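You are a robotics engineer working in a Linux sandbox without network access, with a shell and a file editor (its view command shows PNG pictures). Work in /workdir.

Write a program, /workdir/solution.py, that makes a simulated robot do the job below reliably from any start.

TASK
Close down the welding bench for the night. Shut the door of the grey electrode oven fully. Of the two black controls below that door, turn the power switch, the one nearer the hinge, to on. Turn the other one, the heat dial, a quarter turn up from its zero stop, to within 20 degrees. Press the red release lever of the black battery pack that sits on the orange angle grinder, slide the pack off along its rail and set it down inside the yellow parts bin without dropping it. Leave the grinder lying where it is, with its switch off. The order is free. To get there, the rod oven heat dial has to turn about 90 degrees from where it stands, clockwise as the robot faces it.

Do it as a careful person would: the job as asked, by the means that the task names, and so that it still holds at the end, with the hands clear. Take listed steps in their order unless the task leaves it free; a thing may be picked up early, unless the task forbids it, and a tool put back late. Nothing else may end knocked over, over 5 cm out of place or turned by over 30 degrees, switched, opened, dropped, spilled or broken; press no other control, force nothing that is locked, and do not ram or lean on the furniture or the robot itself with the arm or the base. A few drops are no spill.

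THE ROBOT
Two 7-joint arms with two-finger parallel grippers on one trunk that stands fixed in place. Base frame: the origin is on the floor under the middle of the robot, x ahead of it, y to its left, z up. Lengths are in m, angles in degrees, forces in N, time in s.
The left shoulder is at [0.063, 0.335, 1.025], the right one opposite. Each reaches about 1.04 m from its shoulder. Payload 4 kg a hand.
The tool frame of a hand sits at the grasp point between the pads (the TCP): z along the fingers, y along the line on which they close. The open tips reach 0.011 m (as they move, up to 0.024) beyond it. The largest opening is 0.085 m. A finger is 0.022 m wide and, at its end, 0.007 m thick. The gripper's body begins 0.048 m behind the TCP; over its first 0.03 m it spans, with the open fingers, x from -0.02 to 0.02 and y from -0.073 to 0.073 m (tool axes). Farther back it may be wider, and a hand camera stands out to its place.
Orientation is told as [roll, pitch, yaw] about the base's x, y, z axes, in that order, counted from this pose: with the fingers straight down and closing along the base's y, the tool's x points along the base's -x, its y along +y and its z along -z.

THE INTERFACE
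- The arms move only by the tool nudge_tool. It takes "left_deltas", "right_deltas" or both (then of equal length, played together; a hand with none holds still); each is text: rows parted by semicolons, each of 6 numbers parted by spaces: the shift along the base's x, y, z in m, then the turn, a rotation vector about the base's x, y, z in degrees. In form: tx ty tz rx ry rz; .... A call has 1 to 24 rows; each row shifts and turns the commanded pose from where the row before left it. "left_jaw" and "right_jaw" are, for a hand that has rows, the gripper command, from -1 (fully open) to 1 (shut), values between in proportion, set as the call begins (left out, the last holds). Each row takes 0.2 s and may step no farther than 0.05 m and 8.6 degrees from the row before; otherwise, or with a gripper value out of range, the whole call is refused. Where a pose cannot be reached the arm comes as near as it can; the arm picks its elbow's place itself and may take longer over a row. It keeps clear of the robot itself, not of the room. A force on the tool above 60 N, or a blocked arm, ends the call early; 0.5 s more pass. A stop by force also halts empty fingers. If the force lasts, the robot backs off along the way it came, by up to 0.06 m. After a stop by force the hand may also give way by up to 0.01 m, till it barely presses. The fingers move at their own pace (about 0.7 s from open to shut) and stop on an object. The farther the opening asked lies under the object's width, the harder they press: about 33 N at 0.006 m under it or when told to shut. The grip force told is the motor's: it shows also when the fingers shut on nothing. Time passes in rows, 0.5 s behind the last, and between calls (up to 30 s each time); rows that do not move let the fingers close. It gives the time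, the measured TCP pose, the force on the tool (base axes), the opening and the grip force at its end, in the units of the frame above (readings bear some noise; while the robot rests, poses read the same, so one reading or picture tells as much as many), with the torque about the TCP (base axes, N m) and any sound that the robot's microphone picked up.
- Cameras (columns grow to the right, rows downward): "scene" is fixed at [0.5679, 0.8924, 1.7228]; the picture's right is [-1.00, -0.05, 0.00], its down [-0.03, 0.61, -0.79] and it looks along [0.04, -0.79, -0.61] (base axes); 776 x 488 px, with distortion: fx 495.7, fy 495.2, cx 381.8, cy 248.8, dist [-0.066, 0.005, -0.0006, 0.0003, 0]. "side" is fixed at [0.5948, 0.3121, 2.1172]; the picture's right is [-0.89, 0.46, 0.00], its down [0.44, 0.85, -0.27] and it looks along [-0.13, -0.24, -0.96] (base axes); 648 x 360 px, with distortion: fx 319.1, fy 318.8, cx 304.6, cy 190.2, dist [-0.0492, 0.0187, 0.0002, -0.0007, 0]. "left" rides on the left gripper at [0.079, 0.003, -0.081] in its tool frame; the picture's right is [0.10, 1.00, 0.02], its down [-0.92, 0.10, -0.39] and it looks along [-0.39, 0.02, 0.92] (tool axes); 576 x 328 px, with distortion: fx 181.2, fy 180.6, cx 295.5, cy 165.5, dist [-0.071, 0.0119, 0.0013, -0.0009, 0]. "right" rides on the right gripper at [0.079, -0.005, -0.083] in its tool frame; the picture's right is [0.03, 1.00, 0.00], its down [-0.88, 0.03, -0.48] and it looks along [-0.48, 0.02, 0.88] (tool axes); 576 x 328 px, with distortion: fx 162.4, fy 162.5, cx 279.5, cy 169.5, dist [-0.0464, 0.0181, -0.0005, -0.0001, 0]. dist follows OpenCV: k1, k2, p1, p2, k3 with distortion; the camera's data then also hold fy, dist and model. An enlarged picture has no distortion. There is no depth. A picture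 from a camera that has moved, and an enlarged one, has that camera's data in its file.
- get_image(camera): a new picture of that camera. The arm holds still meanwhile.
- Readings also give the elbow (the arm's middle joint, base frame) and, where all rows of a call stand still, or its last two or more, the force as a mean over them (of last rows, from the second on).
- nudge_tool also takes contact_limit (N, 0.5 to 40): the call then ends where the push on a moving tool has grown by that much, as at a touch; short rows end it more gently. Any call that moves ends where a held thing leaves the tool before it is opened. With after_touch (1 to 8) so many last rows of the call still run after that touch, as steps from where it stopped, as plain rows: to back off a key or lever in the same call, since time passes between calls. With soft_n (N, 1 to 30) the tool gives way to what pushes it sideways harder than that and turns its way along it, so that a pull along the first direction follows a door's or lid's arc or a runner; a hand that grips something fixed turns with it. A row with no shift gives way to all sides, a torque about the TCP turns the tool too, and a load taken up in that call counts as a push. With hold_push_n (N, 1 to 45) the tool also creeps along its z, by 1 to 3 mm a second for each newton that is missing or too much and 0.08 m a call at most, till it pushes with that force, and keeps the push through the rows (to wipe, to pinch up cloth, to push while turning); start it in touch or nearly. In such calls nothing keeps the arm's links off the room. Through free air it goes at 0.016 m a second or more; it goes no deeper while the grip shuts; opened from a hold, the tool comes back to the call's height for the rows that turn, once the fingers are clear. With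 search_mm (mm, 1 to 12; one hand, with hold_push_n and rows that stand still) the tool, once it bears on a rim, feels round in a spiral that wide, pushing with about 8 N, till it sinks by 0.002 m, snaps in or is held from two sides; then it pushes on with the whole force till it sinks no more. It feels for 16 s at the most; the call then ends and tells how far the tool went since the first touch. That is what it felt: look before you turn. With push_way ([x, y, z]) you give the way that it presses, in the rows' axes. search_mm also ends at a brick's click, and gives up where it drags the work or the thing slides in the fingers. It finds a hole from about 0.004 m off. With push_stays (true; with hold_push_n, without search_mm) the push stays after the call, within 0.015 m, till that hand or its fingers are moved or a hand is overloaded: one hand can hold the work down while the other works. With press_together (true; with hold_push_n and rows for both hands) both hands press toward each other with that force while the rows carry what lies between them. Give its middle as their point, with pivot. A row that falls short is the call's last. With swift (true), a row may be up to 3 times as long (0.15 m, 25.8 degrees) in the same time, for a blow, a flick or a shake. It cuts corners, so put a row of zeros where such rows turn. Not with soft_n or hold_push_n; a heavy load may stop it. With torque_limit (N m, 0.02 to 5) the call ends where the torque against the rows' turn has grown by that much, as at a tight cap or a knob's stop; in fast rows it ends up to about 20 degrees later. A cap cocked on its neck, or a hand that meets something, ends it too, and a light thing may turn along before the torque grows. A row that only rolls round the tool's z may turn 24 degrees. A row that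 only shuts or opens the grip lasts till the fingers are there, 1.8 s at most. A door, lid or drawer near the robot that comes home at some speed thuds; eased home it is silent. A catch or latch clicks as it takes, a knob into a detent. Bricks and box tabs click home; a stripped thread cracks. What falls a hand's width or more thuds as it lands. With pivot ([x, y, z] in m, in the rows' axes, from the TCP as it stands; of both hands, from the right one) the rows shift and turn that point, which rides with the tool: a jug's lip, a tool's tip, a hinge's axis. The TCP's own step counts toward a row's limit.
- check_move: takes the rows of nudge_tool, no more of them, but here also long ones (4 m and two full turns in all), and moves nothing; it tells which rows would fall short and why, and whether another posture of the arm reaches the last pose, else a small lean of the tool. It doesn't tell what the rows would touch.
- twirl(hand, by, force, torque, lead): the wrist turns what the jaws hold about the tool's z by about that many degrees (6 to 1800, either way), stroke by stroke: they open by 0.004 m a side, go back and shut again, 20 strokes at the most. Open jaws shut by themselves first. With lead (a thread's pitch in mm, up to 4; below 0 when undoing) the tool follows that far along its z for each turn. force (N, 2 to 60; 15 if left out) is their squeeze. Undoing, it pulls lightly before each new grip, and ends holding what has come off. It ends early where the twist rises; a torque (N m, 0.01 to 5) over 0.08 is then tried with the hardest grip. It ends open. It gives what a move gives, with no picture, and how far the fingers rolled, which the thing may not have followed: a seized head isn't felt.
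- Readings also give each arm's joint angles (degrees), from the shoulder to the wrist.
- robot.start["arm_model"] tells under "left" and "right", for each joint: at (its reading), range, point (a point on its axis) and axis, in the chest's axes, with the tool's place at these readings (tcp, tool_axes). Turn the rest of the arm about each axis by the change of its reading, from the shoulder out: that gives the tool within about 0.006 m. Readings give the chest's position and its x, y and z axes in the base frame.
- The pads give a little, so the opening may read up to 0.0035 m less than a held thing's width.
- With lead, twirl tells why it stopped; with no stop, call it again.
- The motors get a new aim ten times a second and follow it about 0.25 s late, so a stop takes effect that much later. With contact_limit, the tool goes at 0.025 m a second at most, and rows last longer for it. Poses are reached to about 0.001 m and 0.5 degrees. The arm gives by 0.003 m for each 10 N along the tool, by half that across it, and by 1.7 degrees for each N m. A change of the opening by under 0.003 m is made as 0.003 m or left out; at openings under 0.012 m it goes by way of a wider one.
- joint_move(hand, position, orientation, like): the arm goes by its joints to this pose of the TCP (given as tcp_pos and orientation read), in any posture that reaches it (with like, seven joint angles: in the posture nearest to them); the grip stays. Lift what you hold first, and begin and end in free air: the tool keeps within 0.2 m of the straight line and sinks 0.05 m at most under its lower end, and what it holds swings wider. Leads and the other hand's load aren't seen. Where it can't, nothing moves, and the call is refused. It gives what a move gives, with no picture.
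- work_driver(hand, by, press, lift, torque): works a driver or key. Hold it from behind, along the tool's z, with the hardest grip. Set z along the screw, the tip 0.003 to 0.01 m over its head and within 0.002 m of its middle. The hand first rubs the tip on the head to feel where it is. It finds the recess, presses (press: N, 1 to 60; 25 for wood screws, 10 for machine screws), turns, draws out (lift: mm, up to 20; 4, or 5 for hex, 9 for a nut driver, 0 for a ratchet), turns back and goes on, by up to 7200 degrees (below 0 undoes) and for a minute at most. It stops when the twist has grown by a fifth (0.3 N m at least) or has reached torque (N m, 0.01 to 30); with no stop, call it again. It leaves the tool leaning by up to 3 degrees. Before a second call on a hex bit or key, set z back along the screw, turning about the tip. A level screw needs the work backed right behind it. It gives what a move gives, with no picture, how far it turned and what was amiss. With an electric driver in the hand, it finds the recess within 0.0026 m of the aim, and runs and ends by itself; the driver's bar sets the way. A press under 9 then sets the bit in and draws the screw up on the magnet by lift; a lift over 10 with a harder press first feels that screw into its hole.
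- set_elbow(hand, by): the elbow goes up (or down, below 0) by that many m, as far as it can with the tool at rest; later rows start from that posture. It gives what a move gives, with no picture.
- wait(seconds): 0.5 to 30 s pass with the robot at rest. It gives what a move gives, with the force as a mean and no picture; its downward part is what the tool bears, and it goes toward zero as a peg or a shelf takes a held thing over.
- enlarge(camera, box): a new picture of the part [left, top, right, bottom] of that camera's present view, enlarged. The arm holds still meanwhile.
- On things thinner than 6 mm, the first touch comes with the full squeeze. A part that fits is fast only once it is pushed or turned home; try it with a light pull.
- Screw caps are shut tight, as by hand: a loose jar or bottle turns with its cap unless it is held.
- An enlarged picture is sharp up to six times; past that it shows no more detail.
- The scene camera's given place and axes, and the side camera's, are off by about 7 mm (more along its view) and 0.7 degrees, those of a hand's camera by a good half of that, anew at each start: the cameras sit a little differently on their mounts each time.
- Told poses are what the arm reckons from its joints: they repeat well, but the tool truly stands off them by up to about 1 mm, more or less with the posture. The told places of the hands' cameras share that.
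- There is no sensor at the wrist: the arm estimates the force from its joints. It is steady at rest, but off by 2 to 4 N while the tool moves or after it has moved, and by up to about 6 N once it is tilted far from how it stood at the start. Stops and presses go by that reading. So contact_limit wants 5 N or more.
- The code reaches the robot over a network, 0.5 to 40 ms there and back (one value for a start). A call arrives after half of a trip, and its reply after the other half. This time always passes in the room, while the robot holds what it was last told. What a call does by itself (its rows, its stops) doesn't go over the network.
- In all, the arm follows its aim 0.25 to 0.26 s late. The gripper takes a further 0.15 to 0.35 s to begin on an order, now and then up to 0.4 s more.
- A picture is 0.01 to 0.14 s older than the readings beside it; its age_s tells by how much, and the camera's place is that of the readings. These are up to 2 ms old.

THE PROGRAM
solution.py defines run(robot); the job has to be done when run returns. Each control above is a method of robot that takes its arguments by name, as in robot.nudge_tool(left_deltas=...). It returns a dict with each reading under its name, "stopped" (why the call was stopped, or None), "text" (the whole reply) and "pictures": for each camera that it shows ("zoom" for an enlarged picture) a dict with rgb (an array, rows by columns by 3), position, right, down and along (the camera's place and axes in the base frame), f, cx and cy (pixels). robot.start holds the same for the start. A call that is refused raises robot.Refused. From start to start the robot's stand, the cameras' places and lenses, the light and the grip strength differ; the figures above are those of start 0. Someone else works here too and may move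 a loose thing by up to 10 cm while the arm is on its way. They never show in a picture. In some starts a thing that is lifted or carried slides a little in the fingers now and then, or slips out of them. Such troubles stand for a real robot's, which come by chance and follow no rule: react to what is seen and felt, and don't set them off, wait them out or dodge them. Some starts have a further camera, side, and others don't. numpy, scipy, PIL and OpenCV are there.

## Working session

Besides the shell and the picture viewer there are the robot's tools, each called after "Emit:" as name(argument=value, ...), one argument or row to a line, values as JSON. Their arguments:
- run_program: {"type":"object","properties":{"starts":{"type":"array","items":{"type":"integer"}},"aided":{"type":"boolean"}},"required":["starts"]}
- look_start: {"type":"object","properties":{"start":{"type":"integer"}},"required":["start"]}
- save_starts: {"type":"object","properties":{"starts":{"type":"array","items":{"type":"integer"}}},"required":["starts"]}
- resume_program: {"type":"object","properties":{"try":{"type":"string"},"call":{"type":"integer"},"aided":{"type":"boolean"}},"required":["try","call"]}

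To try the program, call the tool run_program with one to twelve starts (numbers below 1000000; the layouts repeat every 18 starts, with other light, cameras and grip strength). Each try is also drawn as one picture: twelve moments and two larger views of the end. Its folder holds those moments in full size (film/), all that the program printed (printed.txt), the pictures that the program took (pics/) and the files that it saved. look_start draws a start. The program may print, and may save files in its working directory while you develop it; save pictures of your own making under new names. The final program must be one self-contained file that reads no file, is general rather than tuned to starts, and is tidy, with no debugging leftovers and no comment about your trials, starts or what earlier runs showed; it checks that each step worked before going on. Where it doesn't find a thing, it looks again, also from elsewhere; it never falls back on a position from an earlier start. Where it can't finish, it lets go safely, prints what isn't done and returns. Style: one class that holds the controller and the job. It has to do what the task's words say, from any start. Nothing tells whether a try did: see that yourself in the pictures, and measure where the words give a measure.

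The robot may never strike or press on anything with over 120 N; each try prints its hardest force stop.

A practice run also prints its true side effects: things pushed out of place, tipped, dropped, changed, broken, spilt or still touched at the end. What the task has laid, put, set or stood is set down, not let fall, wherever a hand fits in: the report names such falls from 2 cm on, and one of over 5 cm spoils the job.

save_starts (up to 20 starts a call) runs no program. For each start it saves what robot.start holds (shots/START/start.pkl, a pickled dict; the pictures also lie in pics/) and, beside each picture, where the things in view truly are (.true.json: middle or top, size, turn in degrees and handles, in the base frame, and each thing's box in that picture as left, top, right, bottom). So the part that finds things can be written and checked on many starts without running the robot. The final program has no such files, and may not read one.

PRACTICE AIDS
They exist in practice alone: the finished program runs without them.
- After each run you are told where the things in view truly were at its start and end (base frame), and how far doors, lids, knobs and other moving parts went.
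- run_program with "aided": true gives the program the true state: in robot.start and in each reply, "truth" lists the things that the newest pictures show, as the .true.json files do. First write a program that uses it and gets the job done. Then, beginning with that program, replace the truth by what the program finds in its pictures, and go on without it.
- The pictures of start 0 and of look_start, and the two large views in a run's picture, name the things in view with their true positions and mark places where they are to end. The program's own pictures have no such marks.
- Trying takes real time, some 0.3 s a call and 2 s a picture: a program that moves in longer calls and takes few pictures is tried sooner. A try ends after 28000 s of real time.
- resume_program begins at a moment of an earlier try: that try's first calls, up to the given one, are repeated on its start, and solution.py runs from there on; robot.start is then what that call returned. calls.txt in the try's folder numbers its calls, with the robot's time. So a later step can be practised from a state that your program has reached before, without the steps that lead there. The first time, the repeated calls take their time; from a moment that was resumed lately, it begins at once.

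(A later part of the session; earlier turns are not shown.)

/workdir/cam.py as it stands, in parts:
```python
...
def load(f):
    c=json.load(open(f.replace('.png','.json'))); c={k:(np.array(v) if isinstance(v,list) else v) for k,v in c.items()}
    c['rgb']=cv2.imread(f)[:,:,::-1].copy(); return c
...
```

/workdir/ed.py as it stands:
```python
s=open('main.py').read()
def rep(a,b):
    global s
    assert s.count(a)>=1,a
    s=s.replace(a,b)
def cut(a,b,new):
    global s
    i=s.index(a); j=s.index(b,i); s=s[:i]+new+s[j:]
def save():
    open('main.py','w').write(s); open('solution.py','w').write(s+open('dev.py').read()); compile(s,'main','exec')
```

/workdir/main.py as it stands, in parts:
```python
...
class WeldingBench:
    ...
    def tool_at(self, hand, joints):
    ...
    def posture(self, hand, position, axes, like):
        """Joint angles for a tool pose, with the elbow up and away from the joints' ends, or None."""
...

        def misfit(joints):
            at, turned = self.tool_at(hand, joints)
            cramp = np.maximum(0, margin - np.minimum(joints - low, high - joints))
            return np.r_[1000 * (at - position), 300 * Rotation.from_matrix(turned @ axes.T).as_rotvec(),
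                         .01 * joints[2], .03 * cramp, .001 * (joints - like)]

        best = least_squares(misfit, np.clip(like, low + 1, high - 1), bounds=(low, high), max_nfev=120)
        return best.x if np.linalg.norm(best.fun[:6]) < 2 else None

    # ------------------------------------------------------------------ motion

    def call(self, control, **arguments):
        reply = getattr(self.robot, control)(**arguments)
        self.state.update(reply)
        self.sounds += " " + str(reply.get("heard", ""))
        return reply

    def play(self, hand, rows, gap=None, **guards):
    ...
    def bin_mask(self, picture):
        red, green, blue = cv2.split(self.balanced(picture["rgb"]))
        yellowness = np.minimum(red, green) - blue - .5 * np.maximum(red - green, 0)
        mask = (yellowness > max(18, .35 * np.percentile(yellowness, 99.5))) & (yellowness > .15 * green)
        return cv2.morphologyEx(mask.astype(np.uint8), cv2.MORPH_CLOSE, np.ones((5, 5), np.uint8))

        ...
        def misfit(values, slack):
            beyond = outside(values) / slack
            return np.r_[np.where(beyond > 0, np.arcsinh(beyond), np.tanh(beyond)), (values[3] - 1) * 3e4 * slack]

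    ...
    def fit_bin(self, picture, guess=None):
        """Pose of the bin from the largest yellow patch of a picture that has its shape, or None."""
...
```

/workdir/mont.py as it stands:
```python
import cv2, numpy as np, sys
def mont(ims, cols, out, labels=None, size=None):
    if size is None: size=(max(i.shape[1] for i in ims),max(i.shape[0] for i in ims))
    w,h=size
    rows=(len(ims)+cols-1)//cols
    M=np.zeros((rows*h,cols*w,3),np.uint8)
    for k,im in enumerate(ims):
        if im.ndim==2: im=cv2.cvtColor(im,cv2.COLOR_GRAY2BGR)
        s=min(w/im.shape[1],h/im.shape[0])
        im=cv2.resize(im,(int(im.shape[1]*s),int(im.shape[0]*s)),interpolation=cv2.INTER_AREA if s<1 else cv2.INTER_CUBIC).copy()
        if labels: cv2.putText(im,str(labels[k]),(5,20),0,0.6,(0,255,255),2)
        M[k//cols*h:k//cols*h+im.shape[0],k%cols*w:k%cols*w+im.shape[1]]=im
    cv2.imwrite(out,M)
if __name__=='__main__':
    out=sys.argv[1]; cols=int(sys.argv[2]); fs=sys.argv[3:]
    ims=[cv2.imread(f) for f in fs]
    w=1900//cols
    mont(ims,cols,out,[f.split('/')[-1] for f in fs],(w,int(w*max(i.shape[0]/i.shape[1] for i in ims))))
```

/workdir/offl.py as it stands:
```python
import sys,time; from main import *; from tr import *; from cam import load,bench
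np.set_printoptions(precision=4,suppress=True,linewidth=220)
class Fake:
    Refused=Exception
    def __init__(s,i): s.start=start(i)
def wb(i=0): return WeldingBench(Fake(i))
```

View /workdir/runs/022_start2311/film.png

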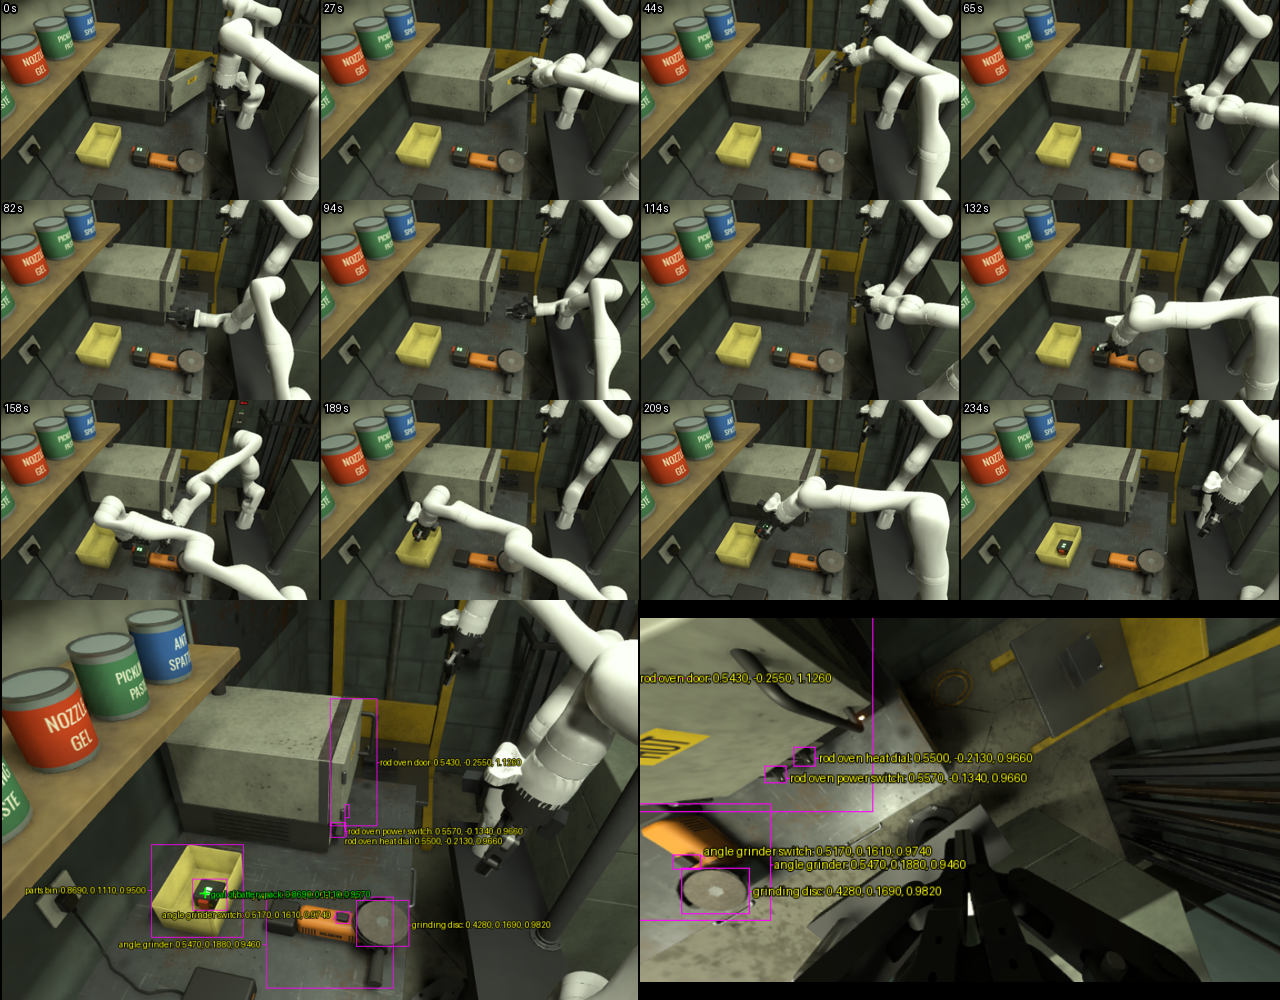

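```bash
cd /workdir && ls runs/022_start2311/pics/*.png | tail -22; python3 mont.py tmp/m.png 3 $(ls runs/022_start2311/pics/*_left.png | tail -12)
```

```text
runs/022_start2311/pics/113_left.png
runs/022_start2311/pics/114_zoom.png
runs/022_start2311/pics/125_left.png
runs/022_start2311/pics/126_zoom.png
runs/022_start2311/pics/129_left.png
runs/022_start2311/pics/130_left.png
runs/022_start2311/pics/131_zoom.png
runs/022_start2311/pics/134_left.png
runs/022_start2311/pics/135_zoom.png
runs/022_start2311/pics/139_left.png
runs/022_start2311/pics/141_left.png
runs/022_start2311/pics/143_left.png
runs/022_start2311/pics/144_scene.png
runs/022_start2311/pics/146_left.png
runs/022_start2311/pics/147_left.png
runs/022_start2311/pics/148_zoom.png
runs/022_start2311/pics/150_left.png
runs/022_start2311/pics/151_left.png
runs/022_start2311/pics/152_zoom.png
runs/022_start2311/pics/156_left.png
runs/022_start2311/pics/157_zoom.png
runs/022_start2311/pics/161_left.png
```

View /workdir/tmp/m.png

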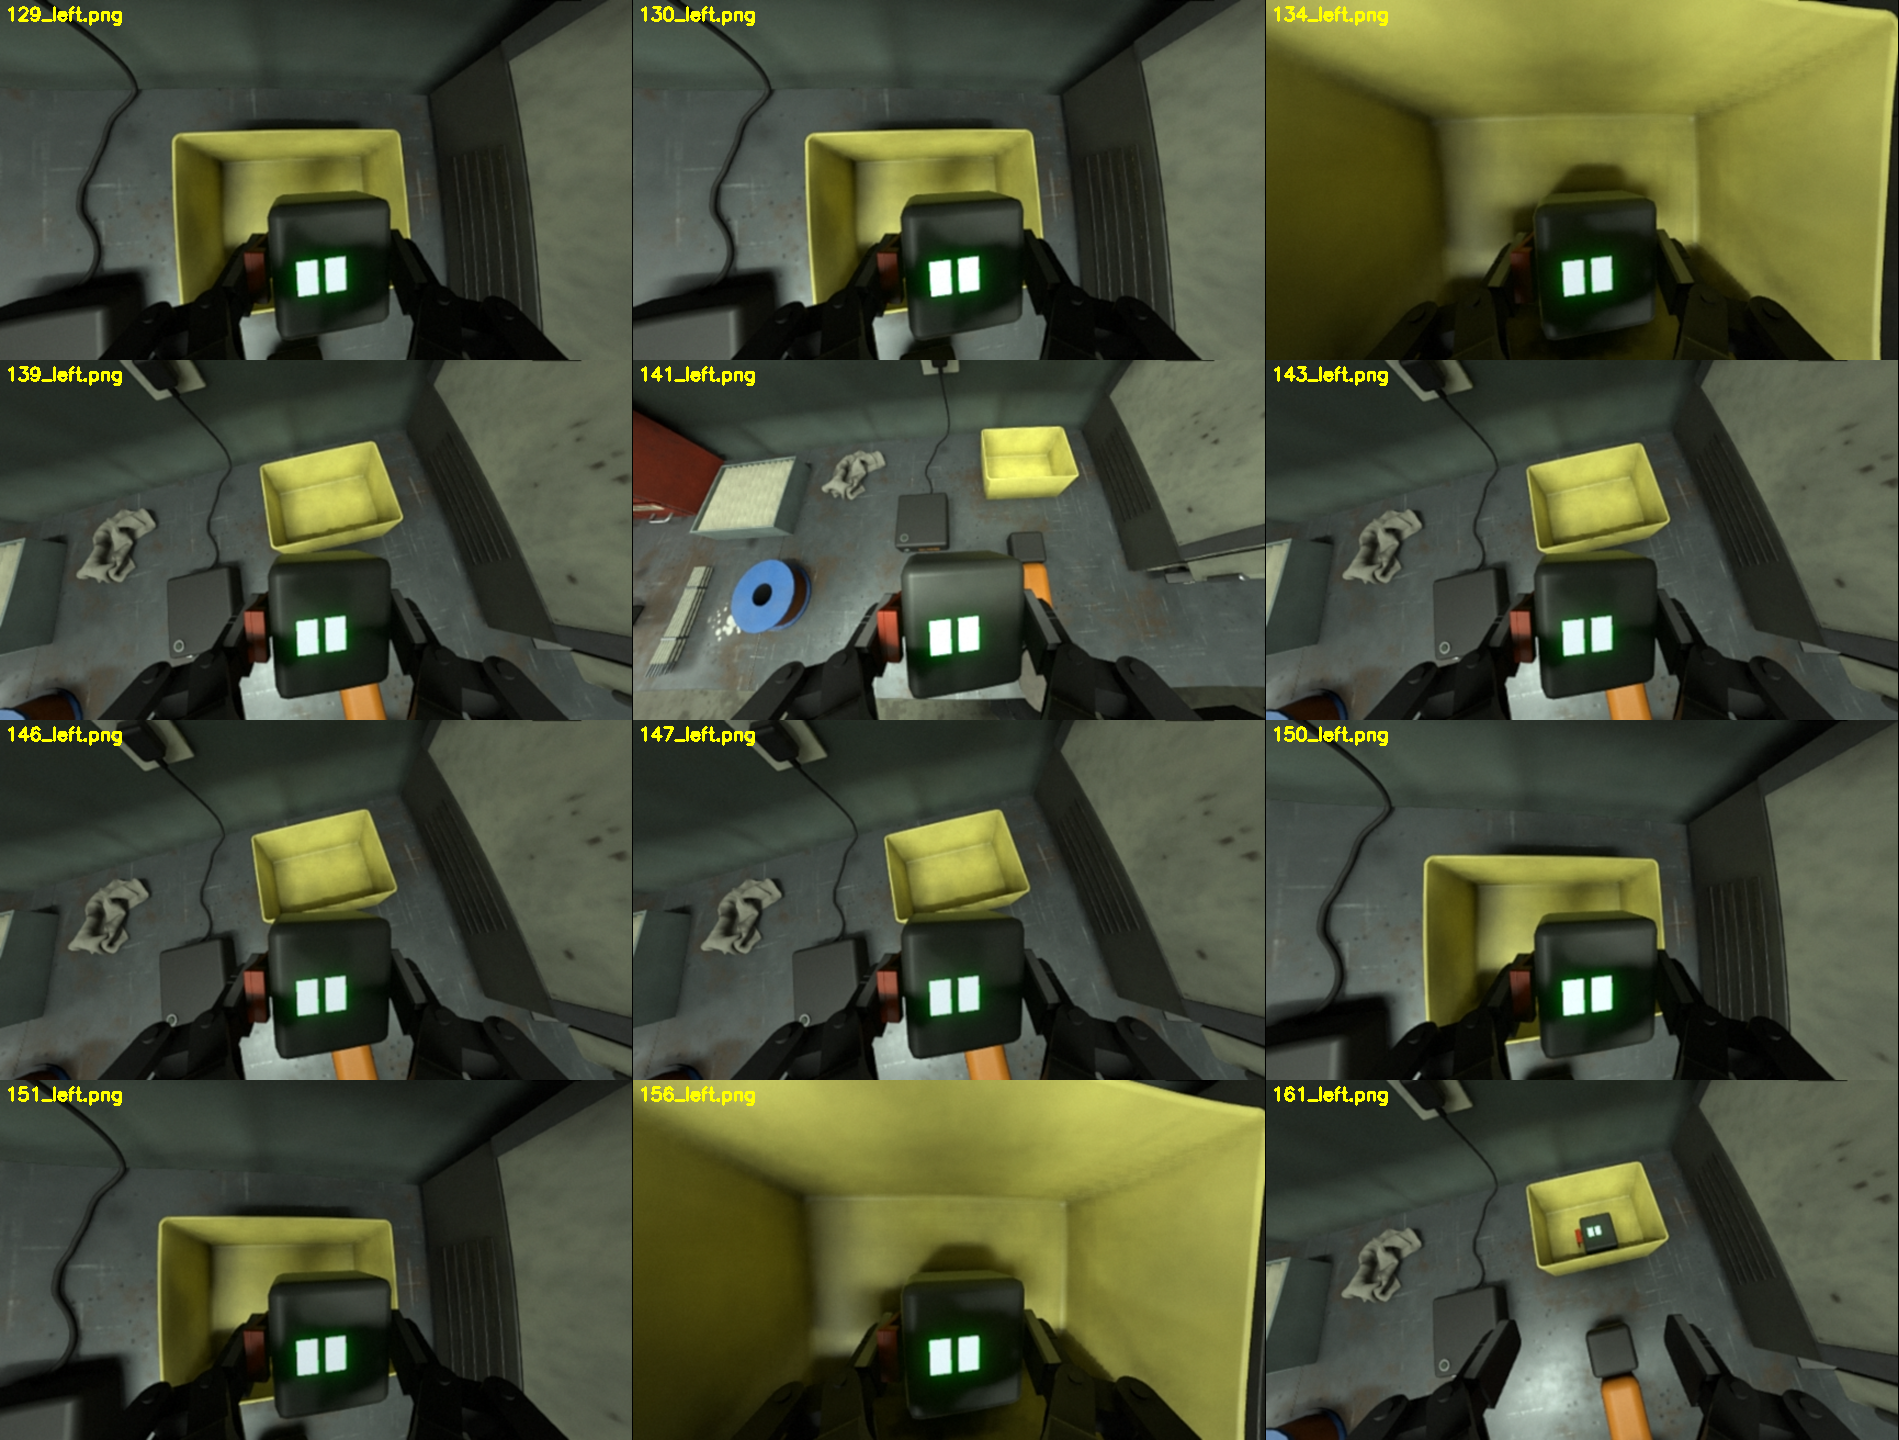

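```bash
cd /workdir && cat > tmp/f.py <<'E'
from offl import *
w=wb(7); w.bench_height=.9044
ims=[]
for n in (139,143,146,161):
    p=load(f'runs/022_start2311/pics/{n}_left.png'); p['camera']='left'
    m=w.bin_mask(p); im=p['rgb'].copy(); im[m>0]=(255,0,255); ims.append(im[:,:,::-1]); print(w.fit_bin(p))
cv2.imwrite('tmp/m.png',np.vstack([np.hstack(ims[:2]),np.hstack(ims[2:])]))
E
python3 tmp/f.py; grep -h -B1 -A1 REFUSED runs/022_start512345/log.txt runs/022_start131313/log.txt | cut -c1-420; awk '$1<=30' runs/022_start512345/log.txt | grep -v detect | cut -c1-200
```

```text
None
None
[ 0.8745  0.1124  0.9044 -5.197   1.033 ]
[ 0.8755  0.112   0.9044 -4.9349  1.0296]
14 nudge l 32.2 [0.355, -0.0573, 1.2204] F [0.7, -0.8, -0.8] T [0.07, 0.11, -0.1] g 0.0 q [-47, -42, -58, 93, -44, 61, -12]  
15 !REFUSED joint_move it found no way there; nothing moved
16 nudge l 33.9 [0.3686, -0.1073, 1.18] F [-2.2, -0.9, 0.3] T [0.16, -0.17, 0.07] g 0.0 q [-47, -34, -72, 99, -45, 43, 16]  
--
23   detect label left [ 0.5617 -0.1119  1.1656  2.75    1.    ]
24 !REFUSED joint_move it found no way there; nothing moved
25 nudge l 57.5 [0.4373, -0.1221, 1.2201] F [0.8, -0.4, 1.3] T [0.24, 0.28, -0.11] g 0.0 q [-74, -34, -106, 67, -2, 63, -62]  
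--
87 nudge r 150.5 [0.2766, -0.4533, 1.2905] F [-0.2, -1.2, -0.8] T [0.05, 0.0, 0.03] g 0.0 q [-27, -12, 2, 72, 1, 108, -1]  
88 !REFUSED joint_move it found no way there; nothing moved
89 nudge r 155.2 [0.3606, 0.1075, 1.2294] F [1.7, 0.5, 1.6] T [0.13, 0.47, 0.11] g 0.0 q [-3, 10, -72, 82, 22, 57, -64]  
--
10   detect label left [  0.4709  -0.008    1.1572 -33.5      1.    ]
11 !REFUSED joint_move it found no way there; nothing moved
12 nudge l 30.5 [0.3504, 0.024, 1.2128] F [0.5, -0.5, 1.6] T [0.1, 0.09, -0.11] g 0.0853 q [-27, -33, -50, 104, -25, 50, -20]  
--
86 nudge r 152.9 [0.2766, -0.4533, 1.291] F [1.3, -0.4, -0.5] T [0.09, 0.24, -0.15] g 0.0 q [-27, -12, 2, 72, 1, 108, -1]  
87 !REFUSED joint_move it found no way there; nothing moved
88 nudge r 159.0 [0.3406, 0.186, 1.2322] F [1.5, 0.6, 0.0] T [-0.28, 0.24, 0.1] g 0.0 q [21, 21, -66, 72, 38, 63, -74]  
1 joint r 1.5 [0.2809, -0.2146, 1.2908] F [0.3, -0.6, -0.3] T [0.24, 0.05, 0.11] g 0.0851 q [28, -12, 0, 72, 0, 108, 148] dq0 
2 joint r 9.6 [0.2765, -0.4533, 1.2905] F [0.3, -0.9, -0.5] T [0.22, 0.09, 0.2] g 0.0851 q [-27, -12, 2, 72, 1, 108, -1] dq3 
3 joint l 10.9 [0.2741, 0.2018, 1.2908] F [-0.4, -0.5, -0.8] T [0.05, -0.23, 0.01] g 0.0851 q [31, -12, 0, 72, 0, 108, 150] dq0 
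4 joint l 19.1 [0.2854, 0.223, 1.2911] F [-0.3, -1.7, 0.0] T [0.14, 0.06, 0.07] g 0.0851 q [24, -12, -1, 72, 0, 108, 0] dq1 
5 joint l 22.6 [0.3599, 0.0799, 1.3102] F [-0.1, -0.8, 1.3] T [0.11, 0.18, -0.31] g 0.0851 q [37, -22, -1, 96, -2, 54, 2] dq1 
8 joint l 26.1 [0.4089, 0.0213, 1.2168] F [0.3, -1.6, 0.8] T [0.17, -0.02, -0.02] g 0.0851 q [32, -9, 2, 102, -25, 44, 55] dq2 
11 joint l 30.4 [0.355, -0.0574, 1.2203] F [0.8, -0.8, -0.8] T [0.06, 0.12, -0.11] g 0.0851 q [-48, -42, -58, 93, -44, 61, -12] dq2 
13 # adjust label [  0.4749  -0.0871   1.1649 -32.3418   0.9999] mount [ 0.0009  0.     -0.0001 -0.017   0.0145  0.0512] mis [0.3] cpu 0.0
14 nudge l 32.2 [0.355, -0.0573, 1.2204] F [0.7, -0.8, -0.8] T [0.07, 0.11, -0.1] g 0.0 q [-47, -42, -58, 93, -44, 61, -12]  
15 !REFUSED joint_move it found no way there; nothing moved
16 nudge l 33.9 [0.3686, -0.1073, 1.18] F [-2.2, -0.9, 0.3] T [0.16, -0.17, 0.07] g 0.0 q [-47, -34, -72, 99, -45, 43, 16]  
17 nudge l 34.8 [0.4026, -0.1301, 1.1802] F [-0.7, -0.6, 0.3] T [0.02, -0.04, -0.07] g 0.0 q [-57, -34, -81, 94, -46, 43, 18]  
18 nudge l 40.1 [0.4876, -0.1696, 1.1801] F [-0.8, -1.4, 0.9] T [0.17, -0.01, -0.03] g 0.0 q [-79, -36, -100, 78, -38, 44, 4]  
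19 nudge l 44.3 [0.5437, -0.1805, 1.18] F [-2.2, -2.6, 1.3] T [0.43, -0.07, 0.08] g 0.0 q [-90, -47, -99, 60, -32, 57, -20]  !['heard: click', "stopped in row 18 (left hand): the force on the tool cha
20 nudge l 45.9 [0.4945, -0.1814, 1.1806] F [1.6, -0.1, 1.4] T [0.13, 0.35, -0.12] g 0.0 q [-84, -39, -113, 65, -10, 53, -35]  
21 joint l 51.5 [0.4621, -0.0301, 1.2165] F [0.7, -1.6, -0.9] T [0.18, 0.04, -0.16] g 0.0 q [-70, -36, -66, 93, -63, 64, 61] dq1 
24 !REFUSED joint_move it found no way there; nothing moved
25 nudge l 57.5 [0.4373, -0.1221, 1.2201] F [0.8, -0.4, 1.3] T [0.24, 0.28, -0.11] g 0.0 q [-74, -34, -106, 67, -2, 63, -62]  
27 # adjust label [ 0.5623 -0.113   1.1639  2.5163  1.0058] mount [ 0.0013 -0.0004  0.0001 -0.0331  0.0453  0.1056] mis [0.5 0.5] cpu 0.0
28 joint l 64.1 [0.3257, -0.0981, 1.1314] F [-0.8, -0.7, 1.1] T [0.15, -0.12, -0.24] g 0.0 q [59, -5, 0, 125, -32, 0, 27] dq2 
29 joint l 67.8 [0.4442, -0.0575, 1.0433] F [0.1, -3.8, 0.4] T [0.28, 0.34, 0.28] g 0.0 q [73, 24, 0, 124, -74, -60, 31] dq1 
30 joint l 69.5 [0.4452, -0.0416, 0.9573] F [-0.2, -1.7, 1.4] T [0.27, 0.52, 0.06] g 0.0 q [78, 44, 1, 117, -85, -73, 50] dq1 
```

View /workdir/tmp/m.png

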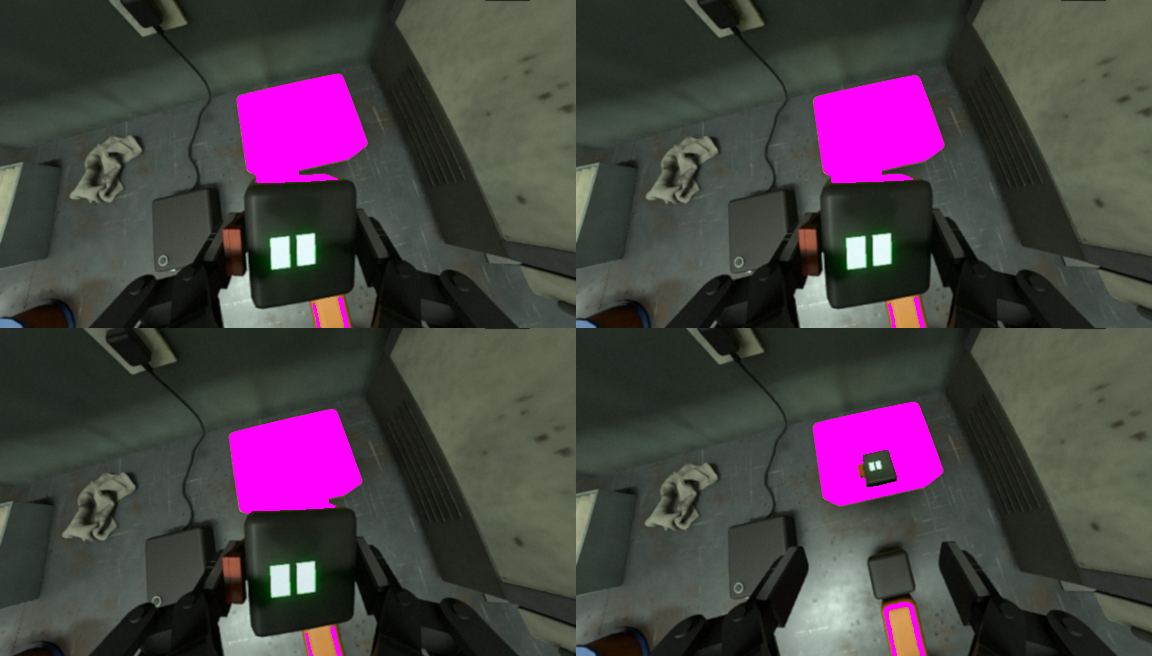

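```bash
cd /workdir && cat > tmp/e2.py <<'E'
from ed import *
cut("        def misfit(joints):\n            at, turned","    # ------------------------------------------------------------------ motion",'''        def misfit(joints, weight):
            at, turned = self.tool_at(hand, joints)
            error = np.r_[at - position, .3 * Rotation.from_matrix(turned @ axes.T).as_rotvec()]
            cramp = np.maximum(0, margin - np.minimum(joints - low, high - joints))
            return np.r_[weight * error, .01 * joints[2], .03 * cramp, .001 * (joints - like)]

        joints = np.clip(like, low + 1, high - 1)
        for weight in (5, 1000):
            joints = least_squares(misfit, joints, bounds=(low, high), args=(weight,), max_nfev=60).x
        return joints if np.linalg.norm(misfit(joints, 1)[:6]) < .002 else None

''')
save()
E
python3 tmp/e2.py; cat > tmp/k.py <<'E'
from offl import *
import re,main_v1
for d in sys.argv[1:]:
    i=int(d.split('start')[1])%18; w=wb(i); q={h:w.joints(h) for h in ('left','right')}; prev=''
    print(d)
    for l in open('runs/'+d+'/log.txt'):
        m=re.match(r'(\d+) (joint|nudge) (\w) .* q (\[.*?\])',l)
        if m:
            h='left' if m[3]=='l' else 'right'; j=np.array(eval(m[4]),float)
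            if m[2]=='joint' or 'REFUSED' in prev:
                fixed=min(abs(j-k).max() for k in (w.WRIST_STRAIGHT,*w.TUCKED.values()))<5 or int(m[1])<5
                like=w.WRIST_BENT_UP if abs(q[h]-w.WRIST_STRAIGHT).max()<5 else q[h]
                t=time.time(); n=j if fixed else w.posture(h,*w.tool_at(h,j),like)
                if n is None or abs(n-j).max()>8: print(' ',m[1],h,j,None if n is None else n.round(),'%.2f'%(time.time()-t))
                q[h]=j if n is None else n
            elif abs(j[2])<30: q[h]=j
        prev=l
E
python3 tmp/k.py 022_start512345 022_start131313 022_start105 022_start2311 022_start40417 021_start14
```

```text
022_start512345
  11 left [-48. -42. -58.  93. -44.  61. -12.] [ 72.  -1.  -0.  94.  41.  58. -83.] 0.02
  16 left [-47. -34. -72.  99. -45.  43.  16.] [ 69.   2.   0. 100.  42.  41. -58.] 0.01
  21 left [-70. -36. -66.  93. -63.  64.  61.] [47.  0.  0. 94. 13. 39.  2.] 0.02
  25 left [ -74.  -34. -106.   67.   -2.   63.  -62.] [ 71.  21.   0.  68.  46.  74. -93.] 0.02
  64 left [ 59.  -5.   1. 125. -36.   0.  32.] [ 59.  -5.   1. 125. -53.  -0.  49.] 0.02
  89 right [ -3.  10. -72.  82.  22.  57. -64.] [ 57.   2.  -1.  83.   5.  55. -51.] 0.03
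022_start131313
  12 left [-27. -33. -50. 104. -25.  50. -20.] [ 69. -11.  -1. 105.  41.  57. -82.] 0.02
  27 left [ 61.  -5.   3. 125. -24.   0.  19.] [ 62.  -5.   4. 125.  60.   0. -65.] 0.03
  28 left [ 70.  21.   0. 133. -72. -62.  26.] [  59.   22.  -14.  133.  108.   67. -152.] 0.04
  29 left [ 75.  41.   1. 127. -85. -74.  42.] [  74.   41.   -0.  127.   95.   75. -138.] 0.01
  32 left [ 75.  43.   0. 124. -86. -74.  14.] [  69.   44.   -9.  124.   95.   80. -165.] 0.06
  35 left [ 72.  40.   0. 136. -68. -74. -27.] [ 122.   81.   88.  138.   24.  -21. -136.] 0.07
  63 left [ 58.  -5.   0. 125. -39.   0.  34.] [ 58.  -5.  -0. 125. -51.  -0.  46.] 0.02
  88 right [ 21.  21. -66.  72.  38.  63. -74.] [-83. -57. -47.  72. -95. 107.  -6.] 0.03
022_start105
  12 left [-38. -21. -80.  91.  -2.  48. -46.] [ 72.   1.  -0.  92.  41.  58. -82.] 0.02
  16 left [-52. -38. -73.  95. -51.  48.  19.] [ 69.   5.  -0.  96.  40.  42. -56.] 0.01
  21 left [-86. -54. -50.  90. -86.  90.  67.] [48.  2.  0. 91. 14. 40.  2.] 0.02
  25 left [-88. -69. -38.  66. -80.  97. -25.] [ 70.  21.   0.  67.  45.  73. -91.] 0.02
  64 left [ 61.  -5.   2. 125. -37.   0.  32.] [ 61.  -5.   2. 125. -57.  -0.  52.] 0.02
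  88 right [ 43.   1. -13.  83.   2.  56. -48.] [ 55.   1.  -1.  83.   2.  56. -48.] 0.02
022_start2311
  62 left [ 60.  -5.   2. 125. -36.   0.  31.] [ 60.  -5.   2. 125. -60.  -0.  55.] 0.02
022_start40417
021_start14
  11 left [-47. -44. -47. 100. -48.  64.   0.] [ 67.  -9.  -1. 101.  40.  58. -79.] 0.02
  16 left [-42. -34. -59. 107. -52.  47.  31.] [ 62.  -6.   0. 108.  35.  37. -47.] 0.02
  21 left [ -51.   14. -105.   95.   37.   46.  -13.] [38. -4.  0. 97.  7. 40. 10.] 0.02
  25 left [-70. -31. -97.  76.  -3.  59. -58.] [ 66.  14.   0.  77.  45.  71. -93.] 0.02
  64 left [ 57.  -5.  -1. 125. -39.   0.  34.] [ 57.  -5.  -1. 125. -51.  -0.  46.] 0.02
  89 right [ 17.  19. -66.  72.  33.  63. -70.] [-83. -54. -49.  72. -92. 107.  -5.] 0.03
```

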